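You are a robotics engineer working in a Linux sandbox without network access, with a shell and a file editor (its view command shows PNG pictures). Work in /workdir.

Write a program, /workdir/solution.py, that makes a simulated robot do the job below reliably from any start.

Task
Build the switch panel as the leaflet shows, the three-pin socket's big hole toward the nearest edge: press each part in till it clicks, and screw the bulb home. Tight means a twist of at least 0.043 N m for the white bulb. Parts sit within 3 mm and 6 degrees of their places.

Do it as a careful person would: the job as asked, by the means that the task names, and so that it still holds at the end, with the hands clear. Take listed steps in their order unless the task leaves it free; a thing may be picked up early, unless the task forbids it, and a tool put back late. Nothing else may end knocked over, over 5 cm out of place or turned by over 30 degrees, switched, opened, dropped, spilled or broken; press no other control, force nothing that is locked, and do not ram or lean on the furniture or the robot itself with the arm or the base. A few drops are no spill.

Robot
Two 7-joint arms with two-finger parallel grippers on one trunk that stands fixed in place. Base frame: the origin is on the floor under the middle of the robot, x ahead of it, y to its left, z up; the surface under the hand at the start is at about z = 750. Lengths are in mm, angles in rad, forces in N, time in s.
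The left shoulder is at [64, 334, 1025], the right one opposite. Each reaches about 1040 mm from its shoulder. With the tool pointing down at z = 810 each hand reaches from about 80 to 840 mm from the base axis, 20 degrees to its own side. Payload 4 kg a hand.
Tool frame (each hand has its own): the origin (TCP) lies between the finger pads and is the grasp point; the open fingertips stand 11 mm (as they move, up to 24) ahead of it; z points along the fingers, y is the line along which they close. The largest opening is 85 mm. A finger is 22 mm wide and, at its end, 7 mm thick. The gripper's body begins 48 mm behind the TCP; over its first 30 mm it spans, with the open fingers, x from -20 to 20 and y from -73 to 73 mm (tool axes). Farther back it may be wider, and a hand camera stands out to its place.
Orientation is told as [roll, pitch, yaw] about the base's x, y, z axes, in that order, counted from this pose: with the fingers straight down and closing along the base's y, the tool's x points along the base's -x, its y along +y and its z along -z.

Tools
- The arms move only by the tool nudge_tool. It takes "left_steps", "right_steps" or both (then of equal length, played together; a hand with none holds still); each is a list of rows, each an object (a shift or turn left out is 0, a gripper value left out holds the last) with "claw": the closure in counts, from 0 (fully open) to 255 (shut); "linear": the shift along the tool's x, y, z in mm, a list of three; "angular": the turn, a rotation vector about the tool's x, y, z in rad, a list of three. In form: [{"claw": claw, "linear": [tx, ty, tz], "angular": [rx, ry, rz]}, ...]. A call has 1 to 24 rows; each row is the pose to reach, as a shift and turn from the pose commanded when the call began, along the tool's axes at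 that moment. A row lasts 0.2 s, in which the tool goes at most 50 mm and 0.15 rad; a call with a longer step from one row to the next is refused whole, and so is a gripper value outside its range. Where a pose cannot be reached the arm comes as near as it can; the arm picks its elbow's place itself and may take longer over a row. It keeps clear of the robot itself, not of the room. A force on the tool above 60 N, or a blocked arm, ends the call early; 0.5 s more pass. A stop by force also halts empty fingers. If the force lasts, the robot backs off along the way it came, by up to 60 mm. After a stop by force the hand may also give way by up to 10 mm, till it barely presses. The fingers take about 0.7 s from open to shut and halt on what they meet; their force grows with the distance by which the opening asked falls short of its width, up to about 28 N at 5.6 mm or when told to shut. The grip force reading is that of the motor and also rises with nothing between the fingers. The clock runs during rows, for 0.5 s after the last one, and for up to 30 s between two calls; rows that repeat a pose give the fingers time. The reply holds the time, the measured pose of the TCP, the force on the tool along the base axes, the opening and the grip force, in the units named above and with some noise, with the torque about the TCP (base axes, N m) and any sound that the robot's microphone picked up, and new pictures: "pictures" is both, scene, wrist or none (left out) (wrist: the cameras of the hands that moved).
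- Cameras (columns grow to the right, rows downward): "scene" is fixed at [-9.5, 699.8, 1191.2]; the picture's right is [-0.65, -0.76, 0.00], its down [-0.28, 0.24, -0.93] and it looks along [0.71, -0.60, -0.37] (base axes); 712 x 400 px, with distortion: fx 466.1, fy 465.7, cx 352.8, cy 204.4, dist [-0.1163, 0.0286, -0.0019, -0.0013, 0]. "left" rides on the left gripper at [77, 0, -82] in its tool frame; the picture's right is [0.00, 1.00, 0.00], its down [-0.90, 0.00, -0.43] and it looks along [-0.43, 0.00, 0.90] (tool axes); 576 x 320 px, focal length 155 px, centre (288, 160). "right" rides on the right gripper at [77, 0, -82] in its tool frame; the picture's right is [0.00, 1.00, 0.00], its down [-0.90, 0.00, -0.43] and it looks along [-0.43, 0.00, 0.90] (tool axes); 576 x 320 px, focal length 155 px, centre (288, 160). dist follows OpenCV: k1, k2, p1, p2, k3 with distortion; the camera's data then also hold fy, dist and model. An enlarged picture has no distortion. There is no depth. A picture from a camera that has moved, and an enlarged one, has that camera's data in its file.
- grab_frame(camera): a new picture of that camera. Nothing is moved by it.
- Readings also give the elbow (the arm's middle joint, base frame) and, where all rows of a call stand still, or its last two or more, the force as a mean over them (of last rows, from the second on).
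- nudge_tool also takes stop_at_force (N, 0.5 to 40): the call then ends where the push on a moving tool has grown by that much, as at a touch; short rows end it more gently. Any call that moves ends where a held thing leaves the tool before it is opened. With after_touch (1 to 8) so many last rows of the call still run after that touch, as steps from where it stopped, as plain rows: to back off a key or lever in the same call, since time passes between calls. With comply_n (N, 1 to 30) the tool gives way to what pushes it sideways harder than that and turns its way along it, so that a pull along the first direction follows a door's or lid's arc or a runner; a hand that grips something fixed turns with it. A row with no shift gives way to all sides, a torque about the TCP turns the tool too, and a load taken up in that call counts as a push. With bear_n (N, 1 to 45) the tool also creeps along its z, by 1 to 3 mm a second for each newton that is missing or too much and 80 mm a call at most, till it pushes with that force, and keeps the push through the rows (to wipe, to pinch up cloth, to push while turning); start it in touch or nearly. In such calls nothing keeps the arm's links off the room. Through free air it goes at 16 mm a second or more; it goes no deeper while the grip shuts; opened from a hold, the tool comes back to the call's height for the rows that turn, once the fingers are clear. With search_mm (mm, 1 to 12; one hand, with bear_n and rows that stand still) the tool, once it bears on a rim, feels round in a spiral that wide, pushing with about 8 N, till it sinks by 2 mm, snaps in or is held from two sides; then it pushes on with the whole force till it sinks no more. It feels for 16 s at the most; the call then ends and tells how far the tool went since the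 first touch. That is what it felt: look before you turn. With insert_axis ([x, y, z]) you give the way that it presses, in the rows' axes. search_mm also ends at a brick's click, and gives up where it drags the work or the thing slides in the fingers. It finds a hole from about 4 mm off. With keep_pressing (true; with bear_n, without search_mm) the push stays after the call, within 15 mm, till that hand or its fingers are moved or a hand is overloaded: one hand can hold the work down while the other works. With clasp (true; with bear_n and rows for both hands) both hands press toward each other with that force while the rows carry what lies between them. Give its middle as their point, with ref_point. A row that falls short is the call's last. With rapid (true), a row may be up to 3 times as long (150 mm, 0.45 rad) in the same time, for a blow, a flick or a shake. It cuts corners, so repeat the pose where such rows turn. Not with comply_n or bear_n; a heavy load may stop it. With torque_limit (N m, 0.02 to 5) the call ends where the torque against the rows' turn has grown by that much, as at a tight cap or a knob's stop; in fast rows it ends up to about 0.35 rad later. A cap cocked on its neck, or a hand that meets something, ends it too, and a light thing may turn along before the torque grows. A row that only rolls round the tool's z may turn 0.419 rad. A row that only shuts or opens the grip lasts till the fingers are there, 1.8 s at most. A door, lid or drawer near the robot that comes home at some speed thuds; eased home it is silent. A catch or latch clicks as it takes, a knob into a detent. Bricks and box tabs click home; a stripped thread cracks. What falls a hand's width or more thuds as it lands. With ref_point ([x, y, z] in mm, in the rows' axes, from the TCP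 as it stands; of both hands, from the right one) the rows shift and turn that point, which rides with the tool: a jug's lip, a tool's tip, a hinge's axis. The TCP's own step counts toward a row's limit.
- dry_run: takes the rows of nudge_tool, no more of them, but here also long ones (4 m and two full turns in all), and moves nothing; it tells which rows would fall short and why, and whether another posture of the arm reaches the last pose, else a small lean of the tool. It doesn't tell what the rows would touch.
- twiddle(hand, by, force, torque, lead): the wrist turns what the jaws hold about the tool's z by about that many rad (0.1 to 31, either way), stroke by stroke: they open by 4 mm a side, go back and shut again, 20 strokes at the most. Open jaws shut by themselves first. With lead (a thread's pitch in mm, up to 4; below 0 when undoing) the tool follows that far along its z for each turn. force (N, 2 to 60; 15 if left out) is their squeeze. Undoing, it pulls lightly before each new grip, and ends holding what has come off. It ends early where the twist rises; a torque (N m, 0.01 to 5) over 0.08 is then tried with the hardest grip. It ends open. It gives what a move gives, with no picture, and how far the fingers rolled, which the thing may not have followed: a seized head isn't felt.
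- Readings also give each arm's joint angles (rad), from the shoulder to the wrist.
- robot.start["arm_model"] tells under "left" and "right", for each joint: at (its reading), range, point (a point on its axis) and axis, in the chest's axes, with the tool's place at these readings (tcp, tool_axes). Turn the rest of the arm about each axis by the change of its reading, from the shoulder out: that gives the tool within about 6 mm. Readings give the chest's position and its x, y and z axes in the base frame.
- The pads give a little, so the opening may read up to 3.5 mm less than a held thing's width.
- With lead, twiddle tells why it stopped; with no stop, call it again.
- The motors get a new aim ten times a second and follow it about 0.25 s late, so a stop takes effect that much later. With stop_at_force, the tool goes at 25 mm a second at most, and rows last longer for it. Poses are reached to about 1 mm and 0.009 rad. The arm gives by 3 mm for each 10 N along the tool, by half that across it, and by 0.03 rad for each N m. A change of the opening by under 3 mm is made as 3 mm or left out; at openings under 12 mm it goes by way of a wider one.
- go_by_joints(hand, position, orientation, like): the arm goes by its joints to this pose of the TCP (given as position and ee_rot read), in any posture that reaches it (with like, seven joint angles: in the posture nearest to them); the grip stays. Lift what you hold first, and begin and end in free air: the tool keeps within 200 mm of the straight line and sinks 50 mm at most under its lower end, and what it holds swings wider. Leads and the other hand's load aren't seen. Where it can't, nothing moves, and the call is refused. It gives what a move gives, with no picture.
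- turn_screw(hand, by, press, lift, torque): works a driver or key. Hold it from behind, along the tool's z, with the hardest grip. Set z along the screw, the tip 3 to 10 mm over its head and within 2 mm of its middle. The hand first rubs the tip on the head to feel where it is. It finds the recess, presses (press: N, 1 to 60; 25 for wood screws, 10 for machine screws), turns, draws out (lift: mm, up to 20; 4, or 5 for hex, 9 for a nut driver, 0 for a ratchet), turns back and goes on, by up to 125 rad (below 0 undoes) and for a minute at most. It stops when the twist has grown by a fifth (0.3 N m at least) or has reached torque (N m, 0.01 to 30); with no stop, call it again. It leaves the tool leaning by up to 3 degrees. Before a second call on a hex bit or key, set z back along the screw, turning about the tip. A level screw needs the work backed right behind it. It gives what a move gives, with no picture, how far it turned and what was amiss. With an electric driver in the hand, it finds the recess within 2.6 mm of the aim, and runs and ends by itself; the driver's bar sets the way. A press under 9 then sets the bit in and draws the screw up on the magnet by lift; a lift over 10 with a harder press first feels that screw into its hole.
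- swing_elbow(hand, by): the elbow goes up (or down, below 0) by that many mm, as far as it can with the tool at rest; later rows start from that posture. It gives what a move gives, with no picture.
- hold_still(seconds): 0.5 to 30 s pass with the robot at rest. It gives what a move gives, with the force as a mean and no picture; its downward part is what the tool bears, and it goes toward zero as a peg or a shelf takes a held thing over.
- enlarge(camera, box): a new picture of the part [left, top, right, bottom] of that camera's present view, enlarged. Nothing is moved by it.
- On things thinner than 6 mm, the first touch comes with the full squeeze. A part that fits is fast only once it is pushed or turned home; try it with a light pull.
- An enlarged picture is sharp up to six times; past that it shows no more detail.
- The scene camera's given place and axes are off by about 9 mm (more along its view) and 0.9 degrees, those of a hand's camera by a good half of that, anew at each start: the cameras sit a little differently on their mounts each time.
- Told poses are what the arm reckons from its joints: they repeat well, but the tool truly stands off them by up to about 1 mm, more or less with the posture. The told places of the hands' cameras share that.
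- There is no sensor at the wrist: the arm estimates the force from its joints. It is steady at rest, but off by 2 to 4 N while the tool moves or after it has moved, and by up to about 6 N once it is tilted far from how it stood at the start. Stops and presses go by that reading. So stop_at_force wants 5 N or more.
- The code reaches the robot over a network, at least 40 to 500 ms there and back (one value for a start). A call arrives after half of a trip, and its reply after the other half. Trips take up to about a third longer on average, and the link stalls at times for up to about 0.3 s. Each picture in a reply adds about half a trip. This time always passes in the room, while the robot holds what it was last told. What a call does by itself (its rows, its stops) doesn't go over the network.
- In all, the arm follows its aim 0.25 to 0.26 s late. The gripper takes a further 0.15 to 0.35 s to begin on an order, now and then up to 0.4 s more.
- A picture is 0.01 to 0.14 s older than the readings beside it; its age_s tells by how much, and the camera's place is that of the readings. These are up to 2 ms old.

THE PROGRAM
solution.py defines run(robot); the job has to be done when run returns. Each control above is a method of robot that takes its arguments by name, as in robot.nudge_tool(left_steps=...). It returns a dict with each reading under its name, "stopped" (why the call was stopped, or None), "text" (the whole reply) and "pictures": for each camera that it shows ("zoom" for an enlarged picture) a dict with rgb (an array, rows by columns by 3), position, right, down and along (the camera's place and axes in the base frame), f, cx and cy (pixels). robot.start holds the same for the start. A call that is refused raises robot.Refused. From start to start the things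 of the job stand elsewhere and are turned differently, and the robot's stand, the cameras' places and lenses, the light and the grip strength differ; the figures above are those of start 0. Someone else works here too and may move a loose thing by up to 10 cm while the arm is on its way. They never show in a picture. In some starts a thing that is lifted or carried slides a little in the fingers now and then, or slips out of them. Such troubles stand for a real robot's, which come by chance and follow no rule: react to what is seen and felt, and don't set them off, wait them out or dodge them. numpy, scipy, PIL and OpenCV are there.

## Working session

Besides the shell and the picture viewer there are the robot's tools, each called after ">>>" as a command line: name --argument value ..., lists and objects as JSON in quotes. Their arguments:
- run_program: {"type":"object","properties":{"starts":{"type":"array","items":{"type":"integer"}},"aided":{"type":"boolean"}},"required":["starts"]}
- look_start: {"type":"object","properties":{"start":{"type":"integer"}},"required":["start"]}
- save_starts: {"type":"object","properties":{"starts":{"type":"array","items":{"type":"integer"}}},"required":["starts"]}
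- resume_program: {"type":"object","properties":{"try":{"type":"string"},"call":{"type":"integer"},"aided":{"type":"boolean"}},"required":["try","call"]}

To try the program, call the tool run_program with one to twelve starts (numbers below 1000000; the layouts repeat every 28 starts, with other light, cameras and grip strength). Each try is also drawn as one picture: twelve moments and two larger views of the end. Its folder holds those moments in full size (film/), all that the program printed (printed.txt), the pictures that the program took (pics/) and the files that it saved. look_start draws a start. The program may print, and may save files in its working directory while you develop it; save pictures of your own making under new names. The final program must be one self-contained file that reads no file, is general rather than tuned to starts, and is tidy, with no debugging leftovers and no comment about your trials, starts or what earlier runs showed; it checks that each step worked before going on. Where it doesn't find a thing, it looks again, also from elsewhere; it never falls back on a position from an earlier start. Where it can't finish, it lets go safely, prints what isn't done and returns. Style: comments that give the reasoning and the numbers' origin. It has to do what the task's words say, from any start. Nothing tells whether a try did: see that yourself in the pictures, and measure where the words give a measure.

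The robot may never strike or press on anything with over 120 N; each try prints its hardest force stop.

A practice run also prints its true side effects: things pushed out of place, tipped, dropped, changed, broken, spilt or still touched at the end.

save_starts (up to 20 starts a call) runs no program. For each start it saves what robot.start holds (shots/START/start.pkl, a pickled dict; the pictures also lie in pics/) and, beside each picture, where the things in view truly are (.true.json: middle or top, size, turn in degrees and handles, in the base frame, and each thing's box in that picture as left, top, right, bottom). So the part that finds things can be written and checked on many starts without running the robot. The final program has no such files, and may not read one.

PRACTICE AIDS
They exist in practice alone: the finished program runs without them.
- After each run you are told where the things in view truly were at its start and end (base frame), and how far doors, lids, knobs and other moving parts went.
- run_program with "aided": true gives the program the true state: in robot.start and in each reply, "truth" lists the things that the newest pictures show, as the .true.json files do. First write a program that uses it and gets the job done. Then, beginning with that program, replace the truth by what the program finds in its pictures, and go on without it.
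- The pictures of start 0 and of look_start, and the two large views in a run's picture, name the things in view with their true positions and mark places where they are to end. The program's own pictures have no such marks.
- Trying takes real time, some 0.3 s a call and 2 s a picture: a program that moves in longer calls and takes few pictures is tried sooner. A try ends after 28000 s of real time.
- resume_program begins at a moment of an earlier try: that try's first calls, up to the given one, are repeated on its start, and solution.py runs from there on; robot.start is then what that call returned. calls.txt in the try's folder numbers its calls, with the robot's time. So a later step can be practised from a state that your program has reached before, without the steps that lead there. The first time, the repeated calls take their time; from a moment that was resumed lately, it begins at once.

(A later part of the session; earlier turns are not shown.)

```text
    fit124 see_panel q 0.99 [562.1  88.8 791.6] [-4.  -1.9 -0.4  0.   0.   0.2] E [-0.9 -1.2  0.1] 0
    line #484  z 886.9 err [ 0.  -0.1 -0. ] 0.4 deg F [2.7 1.2 0.2] w 43.5
    line #485 14 z 876.0 err [-0.3 -0.1  0.1] 0.3 deg F [3.2 1.6 3.4] w 43.5
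    line #486 7 z 872.7 err [0.6 0.1 2.1] 0.2 deg F [3.3 2.1 6. ] w 43.5
    letgo jumped [-0.5 -0.2 -2.2]
    fit125 see_panel q 0.92 [562.1  89.1 791.1] [-3.9 -1.6 -0.9  0.  -0.1  0.1] E [-0.8 -0.9 -0.4] 0
    fit126 see_seated q 0.95 [604.7 -36.7 812.2] [ 0.   0.  -0.6 -0.1  0.9 -0. ] 
    fit127 see_panel q 0.92 [562.1  89.1 791.1] [-3.9 -1.6 -0.9  0.  -0.1  0.1] E [-0.8 -0.9 -0.3] 0
    line #494  z 870.2 err [-0.5 -0.1  1. ] 0.3 deg F [0.  2.2 2.7] w 65.6
    line #495  z 868.7 err [ 0.7 -0.5 -0.5] 0.3 deg F [-0.2  1.6  2.9] w 65.6
      #496 twiddle fingers rolled: 12.444 / strokes: 7 / stopped: the twist at the wrist rose to the torque asked for
      #497 twiddle fingers rolled: 0.035 / strokes: 2 / stopped: the twist at the wrist rose to the torque asked for
    fit128 see_panel q 0.90 [561.9  88.9 791.2] [-4.1 -1.8 -0.8  0.  -0.1  0.2] E [-1.  -1.1 -0.2] 0
    fit129 see_seated q 1.00 [604.5 -36.9 805.2] [ 0.   0.  -2.2 -0.1  1.   0. ] 
Traceback (most recent call last):
  File "solution.py", line 1830, in run
    _run(robot);print('real %.0f'%(time.time()-t0));print('.'*int(globals().get('PAD_OUT',0)))
    ~~~~^^^^^^^
  File "solution.py", line 1704, in run
    arm.park(job.heights())
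    ~~~~~~~~^^^^^^^^^^^^^^^
  File "solution.py", line 1164, in park
    self.travel(self.stations[0], heights(), 0)
                                  ~~~~~~~^^
TypeError: 'Heights' object is not callable

start 23: the program crashed; ended at 1622 s after 825 calls; force stops 1, the hardest at 60 N; side effects: none; picture: runs/025_start23/film.png
truly, at the start (base frame, mm): switch panel box middle [598.0, 60.0, 777.0], turned -90.0 degrees; white switch middle [377.0, 158.0, 762.0], turned 5.0 degrees; white switch middle [399.0, 359.0, 762.0], turned 160.0 degrees; white switch middle [745.0, 373.0, 762.0], turned 3.0 degrees; white switch middle [743.0, -9.0, 762.0], turned 146.0 degrees; white switch middle [486.0, 505.0, 762.0], turned 106.0 degrees; white switch middle [445.0, 115.0, 762.0], turned 176.0 degrees; porcelain fuse middle [732.0, 134.0, 762.0], turned 20.0 degrees; porcelain fuse middle [616.0, 302.0, 762.0], turned -66.0 degrees; porcelain fuse middle [555.0, 400.0, 762.0], turned -100.0 degrees; red indicator middle [624.0, -168.0, 762.0], turned 17.0 degrees; two-pin socket middle [463.0, -184.0, 762.0], turned -119.0 degrees; three-pin socket middle [501.0, -362.0, 762.0], turned 116.0 degrees; fan regulator middle [446.0, 2.0, 767.0], turned -71.0 degrees; batten holder middle [614.0, -367.0, 772.0], turned -173.0 degrees; blue knob middle [533.0, -288.0, 758.0], turned 106.0 degrees
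truly, at the end (base frame, mm): switch panel box middle [594.0, 61.0, 777.0], turned -89.0 degrees; white switch middle [548.0, 85.0, 791.0], turned -89.0 degrees; white switch middle [549.0, 45.0, 791.0], turned 91.0 degrees; white switch middle [547.0, 125.0, 791.0], turned -89.0 degrees; white switch middle [546.0, 165.0, 791.0], turned -89.0 degrees; white switch middle [550.0, 5.0, 791.0], turned 91.0 degrees; white switch middle [545.0, 205.0, 791.0], turned 91.0 degrees; porcelain fuse middle [635.0, 124.0, 811.0], turned 92.0 degrees; porcelain fuse middle [634.0, 166.0, 811.0], turned 91.0 degrees; porcelain fuse middle [633.0, 208.0, 811.0], turned 91.0 degrees; red indicator middle [551.0, -35.0, 790.0], turned -89.0 degrees; two-pin socket middle [552.0, -80.0, 788.0], turned -89.0 degrees; three-pin socket middle [636.0, 72.0, 788.0], turned -89.0 degrees; fan regulator middle [637.0, 10.0, 794.0], turned -89.0 degrees; batten holder middle [639.0, -64.0, 802.0], turned 2.0 degrees; blue knob middle [637.0, 10.0, 809.0], turned -43.0 degrees
d its limit at 60 N (the readings are from after the stop); the commanded pose is now the measured one
Looking again: the green plug isn't in the fingers
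    fit130 refit q 0.95 [593.5  61.2 792. ] [-0.8  0.1  0.   0.  -0.   0.3] E [-0.5  0.2  0.5] 0
  SURVEY #550 3 missing [] low [('green plug', [864.0, -192.0, 759.0], 0.4)]
  NEW [('green plug', [864.0, -192.0, 759.0], -0.0)]
Looking again: no hand can get at the green plug
    fit131 refit q 0.93 [593.6  61.2 792. ] [ 0.1  0.   0.   0.  -0.   0. ] E [-0.4  0.2  0.5] 0
  SURVEY #595 3 missing [] low [('green plug', [864.0, -192.0, 759.0], 0.4)]
  NEW []
Looking again: no hand can get at the green plug
    fit132 refit q 0.93 [593.7  61.2 792. ] [ 0.  -0.1 -0.   0.  -0.   0. ] E [-0.3  0.2  0.5] 0
  SURVEY #640 3 missing [] low [('green plug', [865.0, -192.0, 758.0], 0.4)]
  NEW []
Looking again: no hand can get at the green plug
    fit133 refit q 0.95 [593.6  61.1 792. ] [-0.  -0.1  0.   0.  -0.   0. ] E [-0.4  0.1  0.5] 0
  SURVEY #687 3 missing [] low [('green plug', [864.0, -192.0, 758.0], 0.39)]
  NEW []
Looking again: no hand can get at the green plug
    fit134 refit q 0.93 [593.8  61.2 792. ] [ 0.2  0.1  0.   0.  -0.  -0. ] E [-0.2  0.2  0.5] 0
  SURVEY #732 3 missing [] low [('green plug', [865.0, -192.0, 758.0], 0.4)]
  NEW []
Looking again: no hand can get at the green plug
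    fit135 refit q 0.93 [593.6  61.2 792. ] [-0.2 -0.   0.   0.  -0.  -0. ] E [-0.4  0.2  0.5] 0
  SURVEY #778 3 missing [] low [('green plug', [865.0, -192.0, 759.0], 0.41)]
  NEW []
Looking again: no hand can get at the green plug
    fit136 refit q 0.93 [593.6  61.4 792. ] [-0.1  0.2  0.   0.  -0.   0. ] E [-0.4  0.4  0.5] 0
  SURVEY #823 3 missing [] low [('green plug', [864.0, -193.0, 759.0], 0.4)]
  NEW []
Looking again: no hand can get at the green plug
Traceback (most recent call last):
  File "solution.py", line 1830, in run
    _run(robot);print('real %.0f'%(time.time()-t0));print('.'*int(globals().get('PAD_OUT',0)))
    ~~~~^^^^^^^
  File "solution.py", line 1704, in run
    arm.park(job.heights())
    ~~~~~~~~^^^^^^^^^^^^^^^
  File "solution.py", line 1164, in park
    self.travel(self.stations[0], heights(), 0)
                                  ~~~~~~~^^
TypeError: 'Heights' object is not callable

start 24: the program crashed; ended at 1592 s after 771 calls; force stops 0; side effects: none; picture: runs/025_start24/film.png
truly, at the start (base frame, mm): switch panel box middle [648.0, -40.0, 777.0], turned -90.0 degrees; white switch middle [684.0, 193.0, 762.0], turned -178.0 degrees; white switch middle [479.0, -7.0, 762.0], turned -82.0 degrees; white switch middle [856.0, 258.0, 762.0], turned -7.0 degrees; white switch middle [638.0, 182.0, 762.0], turned -6.0 degrees; white switch middle [486.0, 158.0, 762.0], turned 167.0 degrees; white switch middle [715.0, 322.0, 762.0], turned 145.0 degrees; porcelain fuse middle [753.0, 190.0, 762.0], turned -36.0 degrees; porcelain fuse middle [416.0, 357.0, 762.0], turned 53.0 degrees; porcelain fuse middle [606.0, 383.0, 762.0], turned 138.0 degrees; red indicator middle [573.0, -440.0, 762.0], turned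 115.0 degrees; two-pin socket middle [436.0, -153.0, 762.0], turned -35.0 degrees; three-pin socket middle [501.0, -303.0, 762.0], turned -74.0 degrees; fan regulator middle [833.0, -373.0, 767.0], turned 71.0 degrees; batten holder middle [652.0, -279.0, 772.0], turned -92.0 degrees; blue knob middle [714.0, -468.0, 758.0], turned -68.0 degrees
truly, at the end (base frame, mm): switch panel box middle [644.0, -38.0, 777.0], turned -89.0 degrees; white switch middle [597.0, 26.0, 791.0], turned -89.0 degrees; white switch middle [599.0, -54.0, 791.0], turned 91.0 degrees; white switch middle [596.0, 66.0, 791.0], turned -89.0 degrees; white switch middle [598.0, -14.0, 791.0], turned -89.0 degrees; white switch middle [596.0, 106.0, 791.0], turned 91.0 degrees; white switch middle [600.0, -94.0, 791.0], turned 91.0 degrees; porcelain fuse middle [685.0, 25.0, 811.0], turned 91.0 degrees; porcelain fuse middle [684.0, 67.0, 811.0], turned 91.0 degrees; porcelain fuse middle [683.0, 109.0, 811.0], turned 91.0 degrees; red indicator middle [601.0, -134.0, 791.0], turned -89.0 degrees; two-pin socket middle [601.0, -179.0, 788.0], turned 91.0 degrees; three-pin socket middle [686.0, -27.0, 788.0], turned -89.0 degrees; fan regulator middle [687.0, -89.0, 794.0], turned 91.0 degrees; batten holder middle [689.0, -163.0, 802.0], turned 91.0 degrees; blue knob middle [687.0, -89.0, 809.0], turned -172.0 degrees
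-0.4 -0.4] 
    line #737 6 z 783.8 err [-0.1 -0.6  0.7] 0.3 deg F [-1.2  0.1 -1.5] w 44.5
  t=1460 #739 bulb left [602.2 248.7 762. ] 28v > 49 (126, 42, 20.7) w 45 short 0.0 cost 0.7  slack 16
    fit176 see_part q 0.97 [602.9 248.  761.8] [ 0.7 -0.7 -0.2 -0.4  0.3  0.4] 
    line #744 9 z 782.8 err [ 0.  -0.2 -0.4] 0.2 deg F [-1.8 -0.4 -2.3] w 60.4
    fit177 see_held q 0.90 [ 688.2 -163.9  857.7] [ 0.1  0.5 -0.8 -0.3  0.  -0. ] 
    fit178 see_held q 0.89 [ 688.2 -164.2  857.5] [ 0.1  0.2 -1.  -0.7 -0.   0. ] 
    fit179 see_panel q 0.96 [645.1 -38.1 791.9] [ 0.1  0.6 -0.1  0.  -0.  -0. ] E [ 1.1 -0.1  0.5] 0
    line #751  z 887.3 err [0.6 0.1 0.3] 0.3 deg F [-0.5 -0.5 -2.3] w 43.1
    line #752  z 887.5 err [0.2 0.1 0.5] 0.3 deg F [-0.8 -0.5 -2.5] w 43.1
    line #753 14 z 875.5 err [-0.5 -0.3 -0.5] 0.3 deg F [-0.9 -0.9 -1.7] w 43.1
    line #754 7 z 873.2 err [0.3 0.3 2.5] 0.2 deg F [-2.6 -1.   1.3] w 43.1
    letgo jumped [ 0.1  0.  -2.3]
    fit180 see_panel q 0.97 [643.9 -38.9 791. ] [-1.1 -0.1 -1.   0.1 -0.2 -0.1] E [-0.  -0.9 -0.5] 0
    fit181 see_seated q 0.99 [ 688.3 -164.1  812.2] [ 0.   0.  -1.  -0.2  0.7  0. ] 
    fit182 see_panel q 0.99 [643.9 -38.9 791. ] [-1.1 -0.1 -1.   0.1 -0.1 -0.1] E [-0.1 -0.9 -0.5] 0
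    line #763  z 869.3 err [-0.4  0.3  0. ] 0.2 deg F [-0.3 -0.7 -1.3] w 65.2
    line #764  z 869.4 err [ 0.3 -0.5  0.1] 0.3 deg F [-0.5 -0.1 -1.3] w 65.2
      #765 twiddle fingers rolled: 12.287 / strokes: 7 / stopped: the twist at the wrist rose to the torque asked for
      #766 twiddle fingers rolled: 0.035 / strokes: 2 / stopped: the twist at the wrist rose to the torque asked for
    fit183 see_panel q 0.97 [644.1 -38.7 791.1] [-1.   0.1 -0.9  0.1 -0.1 -0.1] E [ 0.1 -0.6 -0.4] 0
    fit184 see_seated q 0.99 [ 688.5 -163.8  805.4] [ 0.   0.  -3.6 -0.2  0.9  0. ] 
Traceback (most recent call last):
  File "solution.py", line 1830, in run
    _run(robot);print('real %.0f'%(time.time()-t0));print('.'*int(globals().get('PAD_OUT',0)))
    ~~~~^^^^^^^
  File "solution.py", line 1704, in run
    arm.park(job.heights())
    ~~~~~~~~^^^^^^^^^^^^^^^
  File "solution.py", line 1164, in park
    self.travel(self.stations[0], heights(), 0)
                                  ~~~~~~~^^
TypeError: 'Heights' object is not callable

start 25: the program crashed; ended at 1493 s after 730 calls; force stops 0; side effects: none; picture: runs/025_start25/film.png
truly, at the start (base frame, mm): switch panel box middle [557.0, 94.0, 777.0], turned -18.0 degrees; white switch middle [527.0, 316.0, 762.0], turned -90.0 degrees; white switch middle [695.0, 461.0, 762.0], turned -115.0 degrees; white switch middle [433.0, 429.0, 762.0], turned -15.0 degrees; white switch middle [682.0, 309.0, 762.0], turned 162.0 degrees; white switch middle [830.0, 493.0, 762.0], turned -19.0 degrees; white switch middle [500.0, 514.0, 762.0], turned 25.0 degrees; porcelain fuse middle [850.0, 331.0, 762.0], turned -73.0 degrees; porcelain fuse middle [674.0, 377.0, 762.0], turned 85.0 degrees; porcelain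 fuse middle [377.0, 291.0, 762.0], turned 2.0 degrees; red indicator middle [607.0, -97.0, 764.0], turned -75.0 degrees; two-pin socket middle [533.0, -202.0, 762.0], turned 15.0 degrees; three-pin socket middle [464.0, -104.0, 762.0], turned -135.0 degrees; fan regulator middle [443.0, -244.0, 767.0], turned -105.0 degrees; batten holder middle [832.0, -294.0, 772.0], turned -8.0 degrees; blue knob middle [634.0, -184.0, 758.0], turned 43.0 degrees
truly, at the end (base frame, mm): switch panel box middle [555.0, 92.0, 777.0], turned -17.0 degrees; white switch middle [402.0, 91.0, 791.0], turned -17.0 degrees; white switch middle [594.0, 32.0, 791.0], turned 163.0 degrees; white switch middle [517.0, 56.0, 791.0], turned 163.0 degrees; white switch middle [555.0, 44.0, 791.0], turned 163.0 degrees; white switch middle [441.0, 79.0, 791.0], turned -18.0 degrees; white switch middle [479.0, 68.0, 791.0], turned -17.0 degrees; porcelain fuse middle [508.0, 150.0, 811.0], turned 163.0 degrees; porcelain fuse middle [428.0, 175.0, 811.0], turned 162.0 degrees; porcelain fuse middle [468.0, 163.0, 811.0], turned 163.0 degrees; red indicator middle [632.0, 20.0, 790.0], turned -18.0 degrees; two-pin socket middle [675.0, 7.0, 788.0], turned 163.0 degrees; three-pin socket middle [557.0, 135.0, 788.0], turned -17.0 degrees; fan regulator middle [617.0, 117.0, 794.0], turned -17.0 degrees; batten holder middle [687.0, 95.0, 802.0], turned -17.0 degrees; blue knob middle [617.0, 117.0, 809.0], turned -35.0 degrees
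.2 -2.  -5.8] 3.7 deg F [0.6 0.3 0.4] w 38.0
      #696 nudge_tool heard: snap
    bear #696 20 ['comply_n'] z 832.0 d [-0.1  0.2 -3.9] 0.6 deg F [-1.4 -2.  19.2] w 38.0
  t=1365 #698 bulb right [ 614.1 -252.   762.2] 28v > 49 (126, 42, 20.7) w 45 short 0.0 cost 0.7  slack 16
    fit183 see_part q 0.94 [ 613.4 -251.7  762. ] [-0.7  0.3 -0.2  0.2 -0.1 -0.1] 
    line #702 9 z 783.2 err [-1.  -0.2 -0.4] 0.3 deg F [0.4 0.6 0.4] w 61.2
    fit184 see_held q 0.78 [688.1  95.8 858.1] [ 0.4  0.2 -0.4 -0.1  0.3 -0. ] 
    fit185 see_held q 0.78 [688.   95.7 858. ] [ 0.3  0.1 -0.5 -0.3  0.3 -0. ] 
    fit186 see_panel q 0.98 [555.1  92.3 792.2] [-0.  -0.5  0.2  0.   0.  -0.2] E [0.1 0.3 0.7] -0
    line #710  z 888.4 err [0.7 0.6 0.9] 0.6 deg F [-0.1 -2.3 -0.6] w 43.6
    line #711  z 887.1 err [-0.1 -0.2 -0.4] 0.4 deg F [ 0.2 -1.8 -1.9] w 43.6
    line #712 14 z 876.3 err [-0.2  0.  -0.2] 0.4 deg F [ 1.1 -1.1 -0.2] w 43.2
    line #713 7 z 873.2 err [ 0.1 -0.2  2. ] 0.1 deg F [-0.8 -1.8  2.2] w 43.2
    letgo jumped [-0.1  0.1 -1.9]
    fit187 see_panel q 0.98 [554.7  92.5 792.2] [-0.5 -0.3  0.2 -0.  -0.  -0.1] E [-0.3  0.5  0.7] -0
    fit188 see_seated q 0.97 [687.5  95.3 813.2] [ 0.  -0.   0.4  0.3  0.9 -0. ] 
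    fit189 see_panel q 0.98 [554.7  92.5 792. ] [-0.4 -0.3  0.  -0.  -0.  -0.1] E [-0.3  0.5  0.6] -0
    line #723  z 869.8 err [-0.2 -0.1 -0.2] 0.2 deg F [-1.   1.  -0.5] w 65.2
      #724 twiddle fingers rolled: 11.903 / strokes: 6 / stopped: the twist at the wrist rose to the torque asked for
      #725 twiddle fingers rolled: 0.035 / strokes: 2 / stopped: the twist at the wrist rose to the torque asked for
    fit190 see_panel q 0.98 [554.6  92.2 792.1] [-0.5 -0.6  0.1 -0.  -0.  -0.1] E [-0.4  0.2  0.6] -0
    fit191 see_seated q 1.00 [687.4  95.1 806. ] [ 0.  -0.  -1.1  0.1  0.8 -0. ] 
Traceback (most recent call last):
  File "solution.py", line 1830, in run
    _run(robot);print('real %.0f'%(time.time()-t0));print('.'*int(globals().get('PAD_OUT',0)))
    ~~~~^^^^^^^
  File "solution.py", line 1704, in run
    arm.park(job.heights())
    ~~~~~~~~^^^^^^^^^^^^^^^
  File "solution.py", line 1164, in park
    self.travel(self.stations[0], heights(), 0)
                                  ~~~~~~~^^
TypeError: 'Heights' object is not callable
```

```bash
cd /workdir && ls && ls src dev && wc -l src/* && ls runs | tail -15 && cat dev/sm.sh dev/lg.sh dev/mk.sh dev/dbg.py
```

```text
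dev
pics
runs
shots
solution.py
src
start0
view
dev:
alld.sh
base.py
d1.py
d2.py
d3.py
dbg.py
e1.py
e2.py
e3.py
e4.py
e5.py
e6.py
e7.py
e8.py
ed.py
fh.py
found0.pkl
found1.pkl
found10.pkl
found11.pkl
found12.pkl
found13.pkl
found14.pkl
found15.pkl
found16.pkl
found17.pkl
found18.pkl
found19.pkl
found2.pkl
found20.pkl
found21.pkl
found22.pkl
found23.pkl
found24.pkl
found25.pkl
found26.pkl
found27.pkl
found3.pkl
found4.pkl
found5.pkl
found6.pkl
found7.pkl
found8.pkl
found9.pkl
g1.py
g19.pkl
h1.py
ins.py
k.py
kin_old.py
lg.sh
lib.py
log19.pkl
log19b.pkl
m1.py
m2.py
m3.py
m4.py
meas.py
mk.sh
mont.py
mount19.pkl
p1.py
p2.py
pal0.py
pm.py
r1.py
rect.py
res.sh
rg.py
room0.pkl
room1.pkl
room10.pkl
room11.pkl
room12.pkl
room13.pkl
room14.pkl
room15.pkl
room16.pkl
room17.pkl
room18.pkl
room19.pkl
room2.pkl
room20.pkl
room21.pkl
room22.pkl
room23.pkl
room24.pkl
room25.pkl
room26.pkl
room27.pkl
room3.pkl
room4.pkl
room5.pkl
room6.pkl
room7.pkl
room8.pkl
room9.pkl
show.py
sm.sh
st.py
summ.py
summ.txt
summ2.py
train.py
xb.py

src:
10_geom.py
20_models.py
25_colours.py
30_vision.py
35_find.py
40_kin.py
45_room.py
50_arm.py
60_plan.py
70_job.py
  170 src/10_geom.py
  190 src/20_models.py
   39 src/25_colours.py
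  228 src/30_vision.py
  231 src/35_find.py
   70 src/40_kin.py
  102 src/45_room.py
  153 src/50_arm.py
  150 src/60_plan.py
  372 src/70_job.py
 1705 total
023_start8
023_start9
024_start23
025_start13
025_start14
025_start16
025_start17
025_start18
025_start19
025_start20
025_start21
025_start22
025_start23
025_start24
025_start25
for d in runs/$1_*; do echo "== $d: presses $(grep -c 'pressed' $d/printed.txt)/$(grep -cE 'bear #[0-9]* 30' $d/printed.txt)/$(grep -cE 'bear #[0-9]* 40' $d/printed.txt) search $(grep -c 'since the first touch' $d/printed.txt) askew $(grep -c ' askew ' $d/printed.txt) thud $(grep -c 'thud' $d/printed.txt) $(grep -E 'Not done|built|Error' $d/printed.txt | cut -c1-50)"; grep -E "Looking again|NEW \[\(|missing \['|passed its limit|go_by" $d/printed.txt | sed 's/ low .*//; s/stopped in row.*force on the tool//; s/(the readings.*//; s/Looking again/LA/' | cut -c1-130 | uniq -c | sed 's/^ *1 //' | head -${2:-8}; done
# lg.sh run : cleaned log
sed -e 's/stops so far: [0-9]*, the hardest at [0-9]* N//' -e 's/nudge_tool  *\/ /nudge_tool /' -e 's/; the commanded pose is now the measured one//' -e 's/stopped in row \([0-9]*\) ([a-z]* hand)/row\1/' runs/$1/printed.txt | grep -vE "nudge_tool *$|swing_elbow *$" | cut -c1-${2:-170}
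cd /workdir; cat src/*.py "$@" > solution.py; python3 -c "import ast;ast.parse(open('solution.py').read())"


# ======== DEV ONLY ========
import pickle,time,traceback,os,base64,zlib,sys
np.set_printoptions(precision=1,suppress=True,linewidth=200)
PAD_OUT=2600
class D: calls=0;n=0;t=0;job=None;on=True;reply=None;views=[];low=[]
class Rob:
    def __init__(s,r): s.r=r;s.start=r.start;s.Refused=r.Refused
    def __getattr__(s,name):
        f=getattr(s.r,name)
        def g(**k):
            r=f(**k);D.calls+=1
            if name=='enlarge': D.truth=r.get('truth')
            if 'time' in r: D.t=r['time'];D.reply=r
            odd=[l for l in r['text'].split('\n') if not l.startswith(('stops so far','left_','right_','time','chest','picture','truth','left joints allow','right joints allow')) and l.strip()]
            if (name!='enlarge' and (odd or name not in('nudge_tool','swing_elbow'))) or 'heard' in r['text']: print('      #%d %s'%(D.calls,name),' / '.join(odd).replace('the force on the tool changed by as much as was asked; the commanded pose now lies on the row\'s line, as far along as the tool got','force')[:400])
            return r
        return g
def _ov(view,solids,T,others,T0):
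    im=np.clip(view.rgb,0,255).astype('u1')[...,::-1].copy()
    s=outline_samples(view,solids,T,list(others),300)
    if s is not None:
        for u in view.project(s[0]): cv2.circle(im,(int(u[0]*16-8),int(u[1]*16-8)),9,(255,0,255),-1,cv2.LINE_AA,4)
    return im
_fit=fit
def fit(views,solids,T,others=(),*a,**k):
    T1,q=_fit(views,solids,T,others,*a,**k)
    who=sys._getframe(1).f_code.co_name
    if who=='<listcomp>': who=sys._getframe(2).f_code.co_name
    if who not in('rate','find_panel'):
        D.n+=1;d=np.r_[T1[:3,3]-T[:3,3],Rotation.from_matrix(T1[:3,:3]@T[:3,:3].T).as_rotvec()*57.3]
        print('    fit%d %s q %.2f'%(D.n,who,q),T1[:3,3],d,_err(solids,T1))
        cv2.imwrite('f%03d.jpg'%D.n,_ov(views[0],solids,T1,others,T))
        D.recs.append(dict(n=D.n,who=who,views=[v.rec for v in views],solids=_nm(solids),T=T,others=[(_nm(s),U) for s,U in others],a=a,k=k,T1=T1,q=q,truth=D.truth))
        pickle.dump(D.recs,open('fits.pkl','wb'))
    return T1,q
def _nm(s):
    if s is PANEL: return 'panel'
    return next((k.name for k in KIT if k.solids is s),None)
D.recs=[];D.truth=None
def _err(solids,T):
    if not D.truth: return ''
    L=D.truth['things'] if isinstance(D.truth,dict) else D.truth
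    P=np.concatenate([s.points for s in solids]);m=apply(T,(P.min(0)+P.max(0))/2)
    if solids is PANEL: L=[t for t in L if 'box' in t['name']]
    L=[t for t in L if 'centre' in t]
    if not L: return ''
    t=min(L,key=lambda t:np.linalg.norm(m-t['centre']))
    if np.linalg.norm(m-t['centre'])>25: return ''
    return 'E %s %.0f'%(m-t['centre'],(np.degrees(np.arctan2(T[1,0],T[0,0]))-t.get('yaw',0)+45)%90-45)
_look=Arm.look
def look(s,p,span):
    v=_look(s,p,span);v.rec=(D.calls,s.name,s.gains,s.lens,s.mount,s.opening);return v
Arm.look=look
_bear=Arm.bear
def bear(s,force,**o):
    z=s.pose.copy();_bear(s,force,**o);print('    bear #%d'%D.calls,force,list(o),'z %.1f d'%s.pose[2,3],(s.pose-z)[:3,3],'%.1f deg'%(57.3*gap(s.pose,z)[1]),'F',np.array(D.reply[s.name+'_force']),'w',s.opening)
Arm.bear=bear
_lg=Arm.let_go
def let_go(s,slack):
    z=s.pose.copy();s.load=None;s.grip(claw(s.opening+slack));d=(s.pose-z)[:3,3]
    if np.abs(d).max()>1.5: print('    letgo jumped',d)
    s.rise(HOVER)
Arm.let_go=let_go
_line=Arm.line
def line(s,goal,step,**o):
    r=_line(s,goal,step,**o)
    if (o and (r or step<=5)) or step<=3: print('    line #%d %s'%(D.calls,o.get('stop_at_force','')),'z %.1f err'%s.pose[2,3],(s.pose-goal)[:3,3],'%.1f deg'%(57.3*gap(s.pose,goal)[1]),'F',np.array(D.reply[s.name+'_force']),'w',s.opening)
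    return r
Arm.line=line
def _ln(T): return '%d%s'%(np.degrees(angle_between(T[:3,2],-Z)),'v' if T[2,0]<-.05 else '')
_take=Job.take
def take(s,m,slack):
    print('  t=%.0f #%d'%(D.t,D.calls),m.part.kind.name,m.arm.name,m.part.pose[:3,3],_ln(m.part.pose@m.grip.pose),'>',_ln(m.goal@m.grip.pose),m.place[1] if m.place else m.goal[:3,3],'w',m.grip.width,'short %.1f cost %.1f'%(m.short,m.cost),'askew'*m.grip.askew,'slack',slack)
    return _take(s,m,slack)
Job.take=take
_press=Job.press
def press(s,part,seat,force):
    a=_press(s,part,seat,force);print('    pressed',a.name,_ln(a.pose));return a
Job.press=press
_fp=find_parts
def find_parts(views,wanted,known,allowed,earlier):
    F=_fp(views,wanted,known,allowed,earlier);miss=list(wanted)
    for sc,k,T in F: miss.remove(k)
    print('  SURVEY #%d'%D.calls,len(F),'missing',[k.name for k in miss],'low',[(k.name,T[:3,3].round().tolist(),round(float(sc),2)) for sc,k,T in F if sc<0.55 or T[2,3]>772])
    D.found=F;return F
_survey=Job.survey
def survey(s):
    old=list(s.loose);_survey(s);save_state(s)
    if old: print('  NEW',[(p.kind.name,p.pose[:3,3].round().tolist(),round(float(p.pose[2,2]),2)) for p in s.loose if not any(q.kind is p.kind and gap(p.pose,q.pose)[0]<6 for q in old)])
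Job.survey=survey
_fn=Job.fit_next
def fit_next(s):
    _fn(s);save_state(s)
Job.fit_next=fit_next
KINDS={k.name:k for k in KIT}
def save_state(j):
    st=dict(model=MODEL,panel=j.panel,top=np.packbits(j.top),clutter=(j.clutter-TABLE).round().astype('i2'),todo=[(k.name,a) for k,a in j.todo],seated=[(k.name,T) for k,T in j.seated],
      loose=[(p.kind.name,p.pose,p.doubt,p.squared) for p in j.loose],arms=[(a.lens,a.f,a.size,a.mount,a.gains) for a in j.arms],calls=D.calls)
    open('state%03d.pkl'%D.calls,'wb').write(zlib.compress(pickle.dumps(st)))
_Job=Job
def make_job(robot):
    global MODEL
    if 'STATE' not in globals():
        MODEL=robot.start['arm_model'];return _Job(Rob(robot)),False
    st=pickle.loads(zlib.decompress(base64.b64decode(STATE)));MODEL=st['model'];r=Rob(robot);r.start=dict(robot.start)
    r.start['arm_model']=MODEL;r.start['pictures']={h:dict(position=[0,0,0],right=X,down=Y,along=Z,f=1,rgb=np.zeros((3,3,3))) for h in('left','right')};r.start['text']=''
    if 'left_position' not in r.start:
        q=robot.hold_still(seconds=0.5);q.pop('pictures',None);q['text']='';r.start.update(q);st['calls']+=1
    j=_Job(r);j.panel=st['panel'];j.top=np.unpackbits(st['top'])[:GROUND[...,0].size].reshape(GROUND.shape[:2])>0;j.clutter=(st['clutter']+TABLE).astype('f4')
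    j.todo=[(KINDS[k],a) for k,a in st['todo']];j.seated=[(KINDS[k],T) for k,T in st['seated']]
    for k,T,l,q in st['loose']: p=Part(KINDS[k],T);p.doubt=l;p.squared=q;j.loose.append(p)
    for a,v in zip(j.arms,st['arms']): a.lens,a.f,a.size,a.mount,a.gains=v
    D.calls=st['calls'];return j,True
_run=run
def run(robot):
    global Job
    j,resumed=make_job(robot);t0=time.time();Job=lambda r:j
    if resumed:
        def skip():
            del j.survey
        j.survey=skip
    if 'hook' in globals(): hook(j)
    _run(robot);print('real %.0f'%(time.time()-t0));print('.'*int(globals().get('PAD_OUT',0)))
```

```bash
cd /workdir && cat src/70_job.py
```

```text
# ----------------------------------------------------------------------------------------------
# The job
# ----------------------------------------------------------------------------------------------

class Job:
    def __init__(self, robot):
        self.robot = robot
        self.arms = [Arm(robot, "left"), Arm(robot, "right")]
        self.todo = list(chain(*STEPS))
        self.panel, self.top, self.clutter = None, None, TABLE + 60
        self.seated, self.loose = [], []   # (kind, pose in the panel's frame) pairs, and Parts

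    def fixed(self):
        if self.panel is None:
            return []
        return [(PANEL, self.panel)] + [(kind.solids, self.panel @ T) for kind, T in self.seated]

    def things(self, without=None):
        return self.fixed() + [(part.kind.solids, part.pose) for part in self.loose if part is not without]

    def heights(self, without=None):
        return Heights(self.things(without), self.clutter)

    def clicks(self):
        return sum(arm.clicks for arm in self.arms)

    def park(self, but=None):
        for arm in self.arms:
            if arm is not but:
                arm.park(self.heights)

    def go(self, arm, goal, closure=None):
        """Move an arm while the other is out of the way."""
        self.park(but=arm)
        arm.travel(goal, self.heights(), closure)

    # ---- Looking -----------------------------------------------------------------------------

    def survey(self):
        """Find the panel, the loose parts and the clutter."""
        wide, close = [], []
        self.park()
        for arm in self.arms:
            for station, (x, y, _, middles) in zip(arm.stations, STATIONS):
                self.go(arm, station, 0)
                wide.append((arm, arm.look((x, y * arm.side, TABLE), 1000)))
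                close += [(arm, arm.look((middle, min(y, 370) * arm.side, TABLE), 330)) for middle in middles]
        panel = self.locate_panel([view for _, view in wide + close])
        close += self.circle(panel[:3, 3])
        if self.panel is None:
            panel, mounts = calibrate([[view for owner, view in wide + close if owner is arm] for arm in self.arms], panel)
            for arm, mount in zip(self.arms, mounts):
                arm.mount = mount
        self.panel, views = panel, [view for _, view in wide + close]
        wood, self.top = find_table(views)
        leaflets = find_leaflets(wood, self.top, self.panel)
        allowed = self.top & (leaflets == 0) & (np.abs(GROUND[..., 1]) < 640)
        found = find_parts(views[len(wide):], [kind for kind, _ in self.todo], self.fixed(), allowed, self.loose)
        self.loose = [Part(kind, T) for _, kind, T in found]
        self.clutter = find_clutter(views, self.things(), self.top, leaflets)

    def locate_panel(self, views):
        """The panel's pose: about where it was, if it still fits there."""
        def refit(T):
            others = [(kind.solids, T @ seat) for kind, seat in self.seated]
            return fit(best_views(views, T[:3, 3]), PANEL, T, others, (5, 5, 0.01, 1e-4, 1e-4, 0.03), reach=5)

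        if self.panel is None:
            return find_panel(views)
        T, quality = refit(self.panel)
        return T if quality > 0.5 else refit(find_panel(views, self.seated))[0]

    def circle(self, middle):
        """Close views of the panel with each hand turned far to either side. They tell a camera's shift on
        its mount from the panel's place, and show what has fallen on the panel."""
        views = []
        for arm, yaw in product(self.arms[::-1], (np.pi - 1.2, np.pi + 1.2)):
            tool = leaning((0, 0, 0), 0.3 * unit((middle - arm.kinematics.shoulder)[:2]), yaw)
            self.go(arm, shifted(tool, middle - apply(tool @ arm.lens, 230 * Z)))
            views.append((arm, arm.look(middle, 320)))
        return views

    def see_part(self, arm, part):
        """Correct a part's pose from a close look."""
        view = arm.look(apply(part.pose, part.kind.middle), 110)
        off, spin = 4 * part.doubt, 0.01 if part.kind is HOLDER else 0.12 * part.doubt
        flat = lies_as(part.kind.rests, part.pose) and apply(part.pose, part.kind.points)[:, 2].min() < TABLE + 3
        sigma = (off, off, 0.7, 0.02, 0.02, spin) if flat else (off, off, 3, 0.08, 0.08, spin)
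        # An edge may be taken for the one beside it, so a poor fit is tried again from a little to each side.
        T, quality = part.pose, 0.0
        for shift in (0 * X, 3 * X, -3 * X, 3 * Y, -3 * Y):
            if quality < 0.8:
                T, quality = max((T, quality), fit([view], part.kind.solids, shifted(part.pose, shift), self.things(part),
                                                   sigma, reach=off), key=lambda f: f[1])
        if quality < 0.4:
            raise Trouble(f"the {part.kind.name} isn't where it was seen")
        part.pose = T

    def see_square(self, part):
        """The holder's square body stands under its round flange, so its turn shows only in a low view:
        from 60 degrees off the vertical, 5 of its 12 mm are in sight."""
        middle, heights = part.pose[:3, 3] - 6 * Z, self.heights(part)
        tool = leaning((0, 0, 0), (0.6, 0), 0)
        tool = shifted(tool, -apply(tool @ self.arms[0].lens, 215 * Z))
        poses = [pose(middle) @ turn(Z * k * np.pi / 12) for k in range(24)]
        sight = np.linspace(0.15, 1, 40)[:, None] * apply(tool @ self.arms[0].lens, 0 * Z)
        hidden = heights.over(heights.wide, np.array(poses), sight) < 0
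        arm, tool, _ = best_hold(self.arms, [Grip(tool, None, 85, 0)], poses, self.heights(), 0, 5 * hidden[:, None])
        self.go(arm, tool, 0)
        self.see_part(arm, part)
        view = arm.look(part.pose[:3, 3], 65)
        fits = [fit([view], HOLDER.solids[1:2], part.pose @ turn(Z * k * np.pi / 12), [(HOLDER.solids[:1], part.pose)],
                    (0.4, 0.4, 0.4, 0.005, 0.005, 0.2), reach=2) for k in range(6)]
        T, _ = max(fits, key=lambda f: f[1])
        part.pose, part.squared = pose(part.pose[:3, 3], T[:3, :3]), True

    def see_held(self, arm, kind, held):
        """The pose of a part in the tool's frame, and how well it fits. Mostly it sits as it was taken. But it
        may have slid along the pads or turned between them: such a pose counts if it fits clearly better."""
        view, axes = arm.look(apply(arm.pose @ held, kind.middle), 95), arm.pose[:3, :3]
        T, quality = fit([view], kind.solids, arm.pose @ held, self.fixed(), (1, 1, 1, 0.015, 0.015, 0.015), axes, 2)
        for x, z, a in [(0, 0, 0), (0, 5, 0), (5, 0, 0), (-5, 0, 0), (0, -5, 0), (0, 0, 0.25), (0, 0, -0.25)]:
            other, better = fit([view], kind.solids, arm.pose @ twist((x, 0, z, 0, a, 0)) @ held, self.fixed(),
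                                (2.5, 1, 2.5, 0.02, 0.1, 0.02), axes, 4)
            if better > quality + 0.12:
                T, quality = other, better
            if quality > 0.6:
                break
        return (inverse(arm.pose) @ T, quality) if quality > 0.25 else (held, 0.0)

    def see_panel(self, arm, seat, others):
        """The panel's pose as this camera sees it from here. What error the camera has is then the same for
        the panel and for the part in the hand."""
        view = arm.look((self.panel @ seat)[:3, 3], 190)
        T, quality = fit([view], PANEL, self.panel, self.fixed()[1:] + others,
                         (3, 3, 1.5, 0.006, 0.006, 0.015), reach=4, count=500)
        if quality < 0.4:
            raise Trouble("the panel isn't where it was seen")
        return T

    def see_seated(self, arm, part, seat):
        """How high over its seat a part stands."""
        kind = part.kind
        goal = self.see_panel(arm, seat, [(kind.solids, part.pose)]) @ seat
        view = arm.look(apply(goal, kind.middle), 100)
        T, quality = fit([view], kind.solids, shifted(goal, (part.pose - goal)[2, 3] * Z), self.fixed(),
                         (0.5, 0.5, 4, 0.05, 0.05, 0.01), reach=5)
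        if quality < 0.4:
            raise Trouble(f"the {kind.name} isn't in its place")
        return (T - goal)[2, 3]

    # ---- Handling ----------------------------------------------------------------------------

    def check_held(self, move):
        """The pads give by up to 3.5 mm; an askew grip's width is only roughly known."""
        less, more = (12, 8) if move.grip.askew else (4.5, 3)
        if not -less < move.arm.opening - move.grip.width < more:
            raise Trouble(f"the {move.part.kind.name} isn't in the fingers")

    def take(self, move, slack):
        """Take a part up. Gives its pose in the tool's frame."""
        arm, part, grip = move.arm, move.part, move.grip
        self.go(arm, shifted(part.pose @ grip.pose, HOVER * Z), claw(grip.width + slack))
        self.see_part(arm, part)
        tool = part.pose @ grip.pose
        arm.tried += [tool, move.goal @ grip.pose]
        arm.line(shifted(tool, 28 * unit(Z - tool[2, 1] * tool[:3, 1])), 20)   # the last of the way is along the pads
        if arm.line(tool, 5, stop_at_force=9) and arm.pose[2, 3] > tool[2, 3] + 2.5:
            raise Trouble(f"the fingers met something over the {part.kind.name}")
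        # The glass gets some 18 N, the rest the whole grip.
        arm.grip(claw(grip.width - 4) if part.kind is BULB else SHUT)
        self.check_held(move)
        held = inverse(arm.pose) @ part.pose
        held[1, 3] -= apply(held, grip.centre)[1]   # the fingers bring it to their middle
        arm.load, arm.source = apply(held, part.kind.points), arm.pose
        self.loose.remove(part)
        if arm.rise(30, stop_at_force=20):
            raise Trouble(f"the {part.kind.name} doesn't come up")
        self.check_held(move)
        return held

    def set_down(self, move, held, slack):
        arm, part = move.arm, move.part
        self.go(arm, shifted(move.goal @ inverse(held), 35 * Z))
        arm.source = move.goal @ inverse(held)
        self.check_held(move)
        if not move.grip.askew:
            held, _ = self.see_held(arm, part.kind, held)
        if gap(inverse(held), move.grip.pose)[1] > 0.3:
            raise Trouble(f"the {part.kind.name} has turned in the fingers")
        tool = move.goal @ inverse(held)
        if arm.line(shifted(tool, 9 * Z), 14, stop_at_force=9):
            raise Trouble(f"there is no room for the {part.kind.name}")
        arm.line(shifted(tool, -2 * Z), 3, stop_at_force=6)
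        part.pose, part.doubt = shifted(move.goal, (arm.pose - tool)[:3, 3] * (1, 1, 0)), 3.0 if move.grip.askew else 1.3
        self.loose.append(part)
        arm.let_go(slack)

    def sink(self, move, tool):
        """Lower a held part into its seat, toward the tool's pose there, as far as the hand has room.
        Tells whether it went in."""
        arm, kind, clicks = move.arm, move.part.kind, self.clicks()

        def height():
            return (arm.pose - tool)[2, 3]

        if arm.line(shifted(tool, (kind.depth + 5) * Z), 12, stop_at_force=12):
            return False
        arm.settle(shifted(tool, (kind.depth + 3) * Z))
        # A part that stands on the rim is pushed no harder than the arm's give makes of these 8 mm.
        aim = max(kind.depth - 8, move.short - 1)
        arm.line(shifted(tool, aim * Z), 3, stop_at_force=14)
        if height() > aim + 1.5:
            arm.bear(10, search_mm=5)
        self.check_held(move)
        if height() > kind.depth - 2.5:
            return False
        if move.short or not kind.presses:
            arm.line(shifted(arm.pose, min(move.short - 2 - height(), 0) * Z), 3, stop_at_force=7)
            return True
        arm.push(20)   # with more, the part slides in the fingers
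        return self.clicks() > clicks or height() < 0.4 * kind.depth

    def insert(self, move, held, seat):
        """Bring a part over its seat and into it, and let go."""
        arm, kind = move.arm, move.part.kind
        self.go(arm, shifted(move.goal @ inverse(held), (kind.depth + 35) * Z))
        # The holder's turn can't be seen in the hand, so it is tried a little to either side as well.
        for spin in (0, 0.12, -0.12) if kind is HOLDER else (0, 0, 0):
            self.check_held(move)
            held, quality = self.see_held(arm, kind, held)
            if not quality or gap(inverse(held), move.grip.pose)[1] > 0.3:
                raise Trouble(f"the {kind.name} doesn't sit in the fingers as it should")
            if kind is THREE_PIN and self.see_held(arm, kind, held @ turn(Z * np.pi))[1] > quality + 0.05:
                raise Trouble("the three-pin socket's big hole would be on the wrong side")
            goal = self.see_panel(arm, seat, [(kind.solids, arm.pose @ held)]) @ seat
            tool = goal @ turn(Z * spin) @ inverse(held)
            if self.sink(move, tool):
                break
            arm.rise(kind.depth + 35 - (arm.pose - tool)[2, 3])
        else:
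            raise Trouble(f"the {kind.name} doesn't go into its place")
        # It counts as loose, and as high as it may stand, till it is known to be fast.
        move.part.pose = shifted(move.goal, max((arm.pose - tool)[2, 3], 0) * Z)
        self.loose.append(move.part)
        arm.let_go(10)

    def press(self, part, seat, clicks):
        """Push a part home with the fingertips, harder and harder till it clicks. Gives the arm that did it."""
        kind = part.kind
        arm, tool, grip = best_hold(self.arms, kind.presses, seats(kind, self.panel @ seat), self.heights(part), 0)
        self.go(arm, shifted(tool, 45 * Z), claw(grip.width))
        tool = self.see_panel(arm, seat, [(kind.solids, part.pose)]) @ inverse(self.panel) @ tool
        if not arm.line(shifted(tool, (kind.depth + 2) * Z), 15, stop_at_force=12):
            arm.line(tool, 4, stop_at_force=6)
        for force in (20, 30, 40):
            if self.clicks() == clicks:
                arm.push(force)
        arm.rise(50)
        return arm

    def fasten(self, part, seat, clicks):
        """Press a part till there has been a click. With none, it must be seen home after two presses."""
        for _ in range(2):
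            if self.clicks() == clicks:
                arm = self.press(part, seat, clicks)
        if self.clicks() == clicks and self.see_seated(arm, part, seat) > 1.0:
            raise Trouble(f"the {part.kind.name} doesn't click home")

    def screw(self, bulb, seat):
        """Turn the bulb in by its ball till it is tight and is seen to have gone down the whole thread."""
        arm, tool, hover = over_ball(self.arms, apply(self.panel @ seat, BULB_MIDDLE * Z))
        tight = False
        for _ in range(5):
            self.go(arm, hover, claw(BALL + 20))
            height = self.see_seated(arm, bulb, seat)
            bulb.pose = shifted(self.panel @ seat, height * Z)
            if tight and height < 1.5 - THREAD:
                return
            goal = shifted(self.see_panel(arm, seat, [(BULB.solids, bulb.pose)]) @ inverse(self.panel) @ tool, height * Z)
            arm.line(goal, 6, stop_at_force=9)
            arm.settle(goal)
            # It is run down with a light twist. The last is over twice the 0.043 N m that are asked for,
            # as a tool that is a little off the bulb's axis spends some of it on rubbing.
            for torque in (0.065, 0.1, 0.1, 0.1):
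                reply = self.robot.twiddle(hand=arm.name, by=20, force=15, torque=torque, lead=PITCH)
                tight = "rose" in (arm.read(reply) or "") and torque > 0.08 and reply["fingers rolled"] < 0.1
                if tight:
                    break
            bulb.pose = shifted(bulb.pose, (arm.pose - goal)[2, 3] * Z)
            arm.grip(claw(BALL + 20))
            arm.line(hover, 15)
        raise Trouble("the bulb doesn't screw home")

    # ---- The steps ---------------------------------------------------------------------------

    def next_move(self):
        """The next move for the first part that is still to go in, and how much wider the fingers open."""
        kind = self.todo[0][0]
        parts = [part for part in self.loose if part.kind is kind]
        if not parts:
            raise Trouble(f"no {kind.name} is to be seen")
        # One that has been left on the panel may be in the others' way.
        parts = [part for part in parts if part.pose[2, 3] > self.panel[2, 3] - 5][:1] or parts
        if kind is HOLDER and parts[0].pose[2, 2] > 0.95 and not parts[0].squared:
            self.see_square(parts[0])
        places = [place for place in self.todo if place[0] is kind]
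        for ways, slack in product((kind.steady, kind.rests), (16, 8)):
            move = plan(self.arms, parts, places, self.panel, self.heights, self.top, ways, slack)
            if np.isfinite(move.cost):
                return move, slack
        return plan_rough(self.arms, parts[0], self.heights(parts[0]), self.top), 10

    def fetch(self):
        """Take up the next part, by way of the table if need be, with a grip that suits its place."""
        for _ in range(6):
            move, slack = self.next_move()
            held = self.take(move, slack)
            if move.place:
                return move, held
            self.set_down(move, held, slack)
        raise Trouble(f"the {move.part.kind.name} can't be turned the right way")

    def fit_next(self):
        """Bring the next part to its place and make it fast."""
        place = self.todo[0]
        seat, part = pose(place[1]), next((part for part in self.loose if part.kind is BULB), None)
        # A bulb that stands in its holder already may be on the thread, so it is not pulled out again.
        if not (place[0] is BULB and part and gap(part.pose, self.panel @ seat)[0] < THREAD + 3):
            move, held = self.fetch()
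            place, part, seat, clicks = move.place, move.part, inverse(self.panel) @ move.goal, self.clicks()
            self.insert(move, held, seat)
        if part.kind is BULB:
            self.screw(part, seat)
        else:
            self.fasten(part, seat, clicks)
        self.loose.remove(part)
        self.seated.append((part.kind, seat))
        self.todo.remove(place)
        for arm in self.arms:
            arm.tried = []

    def clear_hands(self):
        """Put back what a hand holds, down to a touch, and take both hands away."""
        for arm in self.arms:
            if arm.load is not None and arm.opening > 6:
                with suppress(Trouble):
                    self.go(arm, shifted(arm.source, 25 * Z))
                arm.line(shifted(arm.pose, (arm.source[2, 3] - 2 - arm.pose[2, 3]) * Z), 3, stop_at_force=7)
            if not arm.parked() and arm.pose[2, 3] < STATION_LEVEL - 100:
                arm.let_go(10)


def run(robot):
    job, setbacks, surveyed = Job(robot), 0, False
    while job.todo and setbacks < 8:
        try:
            if not surveyed:
                job.survey()
                surveyed = True
            job.fit_next()
            setbacks = 0
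        except (Trouble, robot.Refused) as trouble:
            print("Looking again:", trouble)
            job.clear_hands()
            setbacks, surveyed = setbacks + 1, False
    for arm in sorted(job.arms, key=Arm.parked):
        with suppress(Trouble, robot.Refused):
            arm.park(job.heights())
    print("Not done: " + ", ".join(kind.name for kind, _ in job.todo) if job.todo else "The panel is built.")
```

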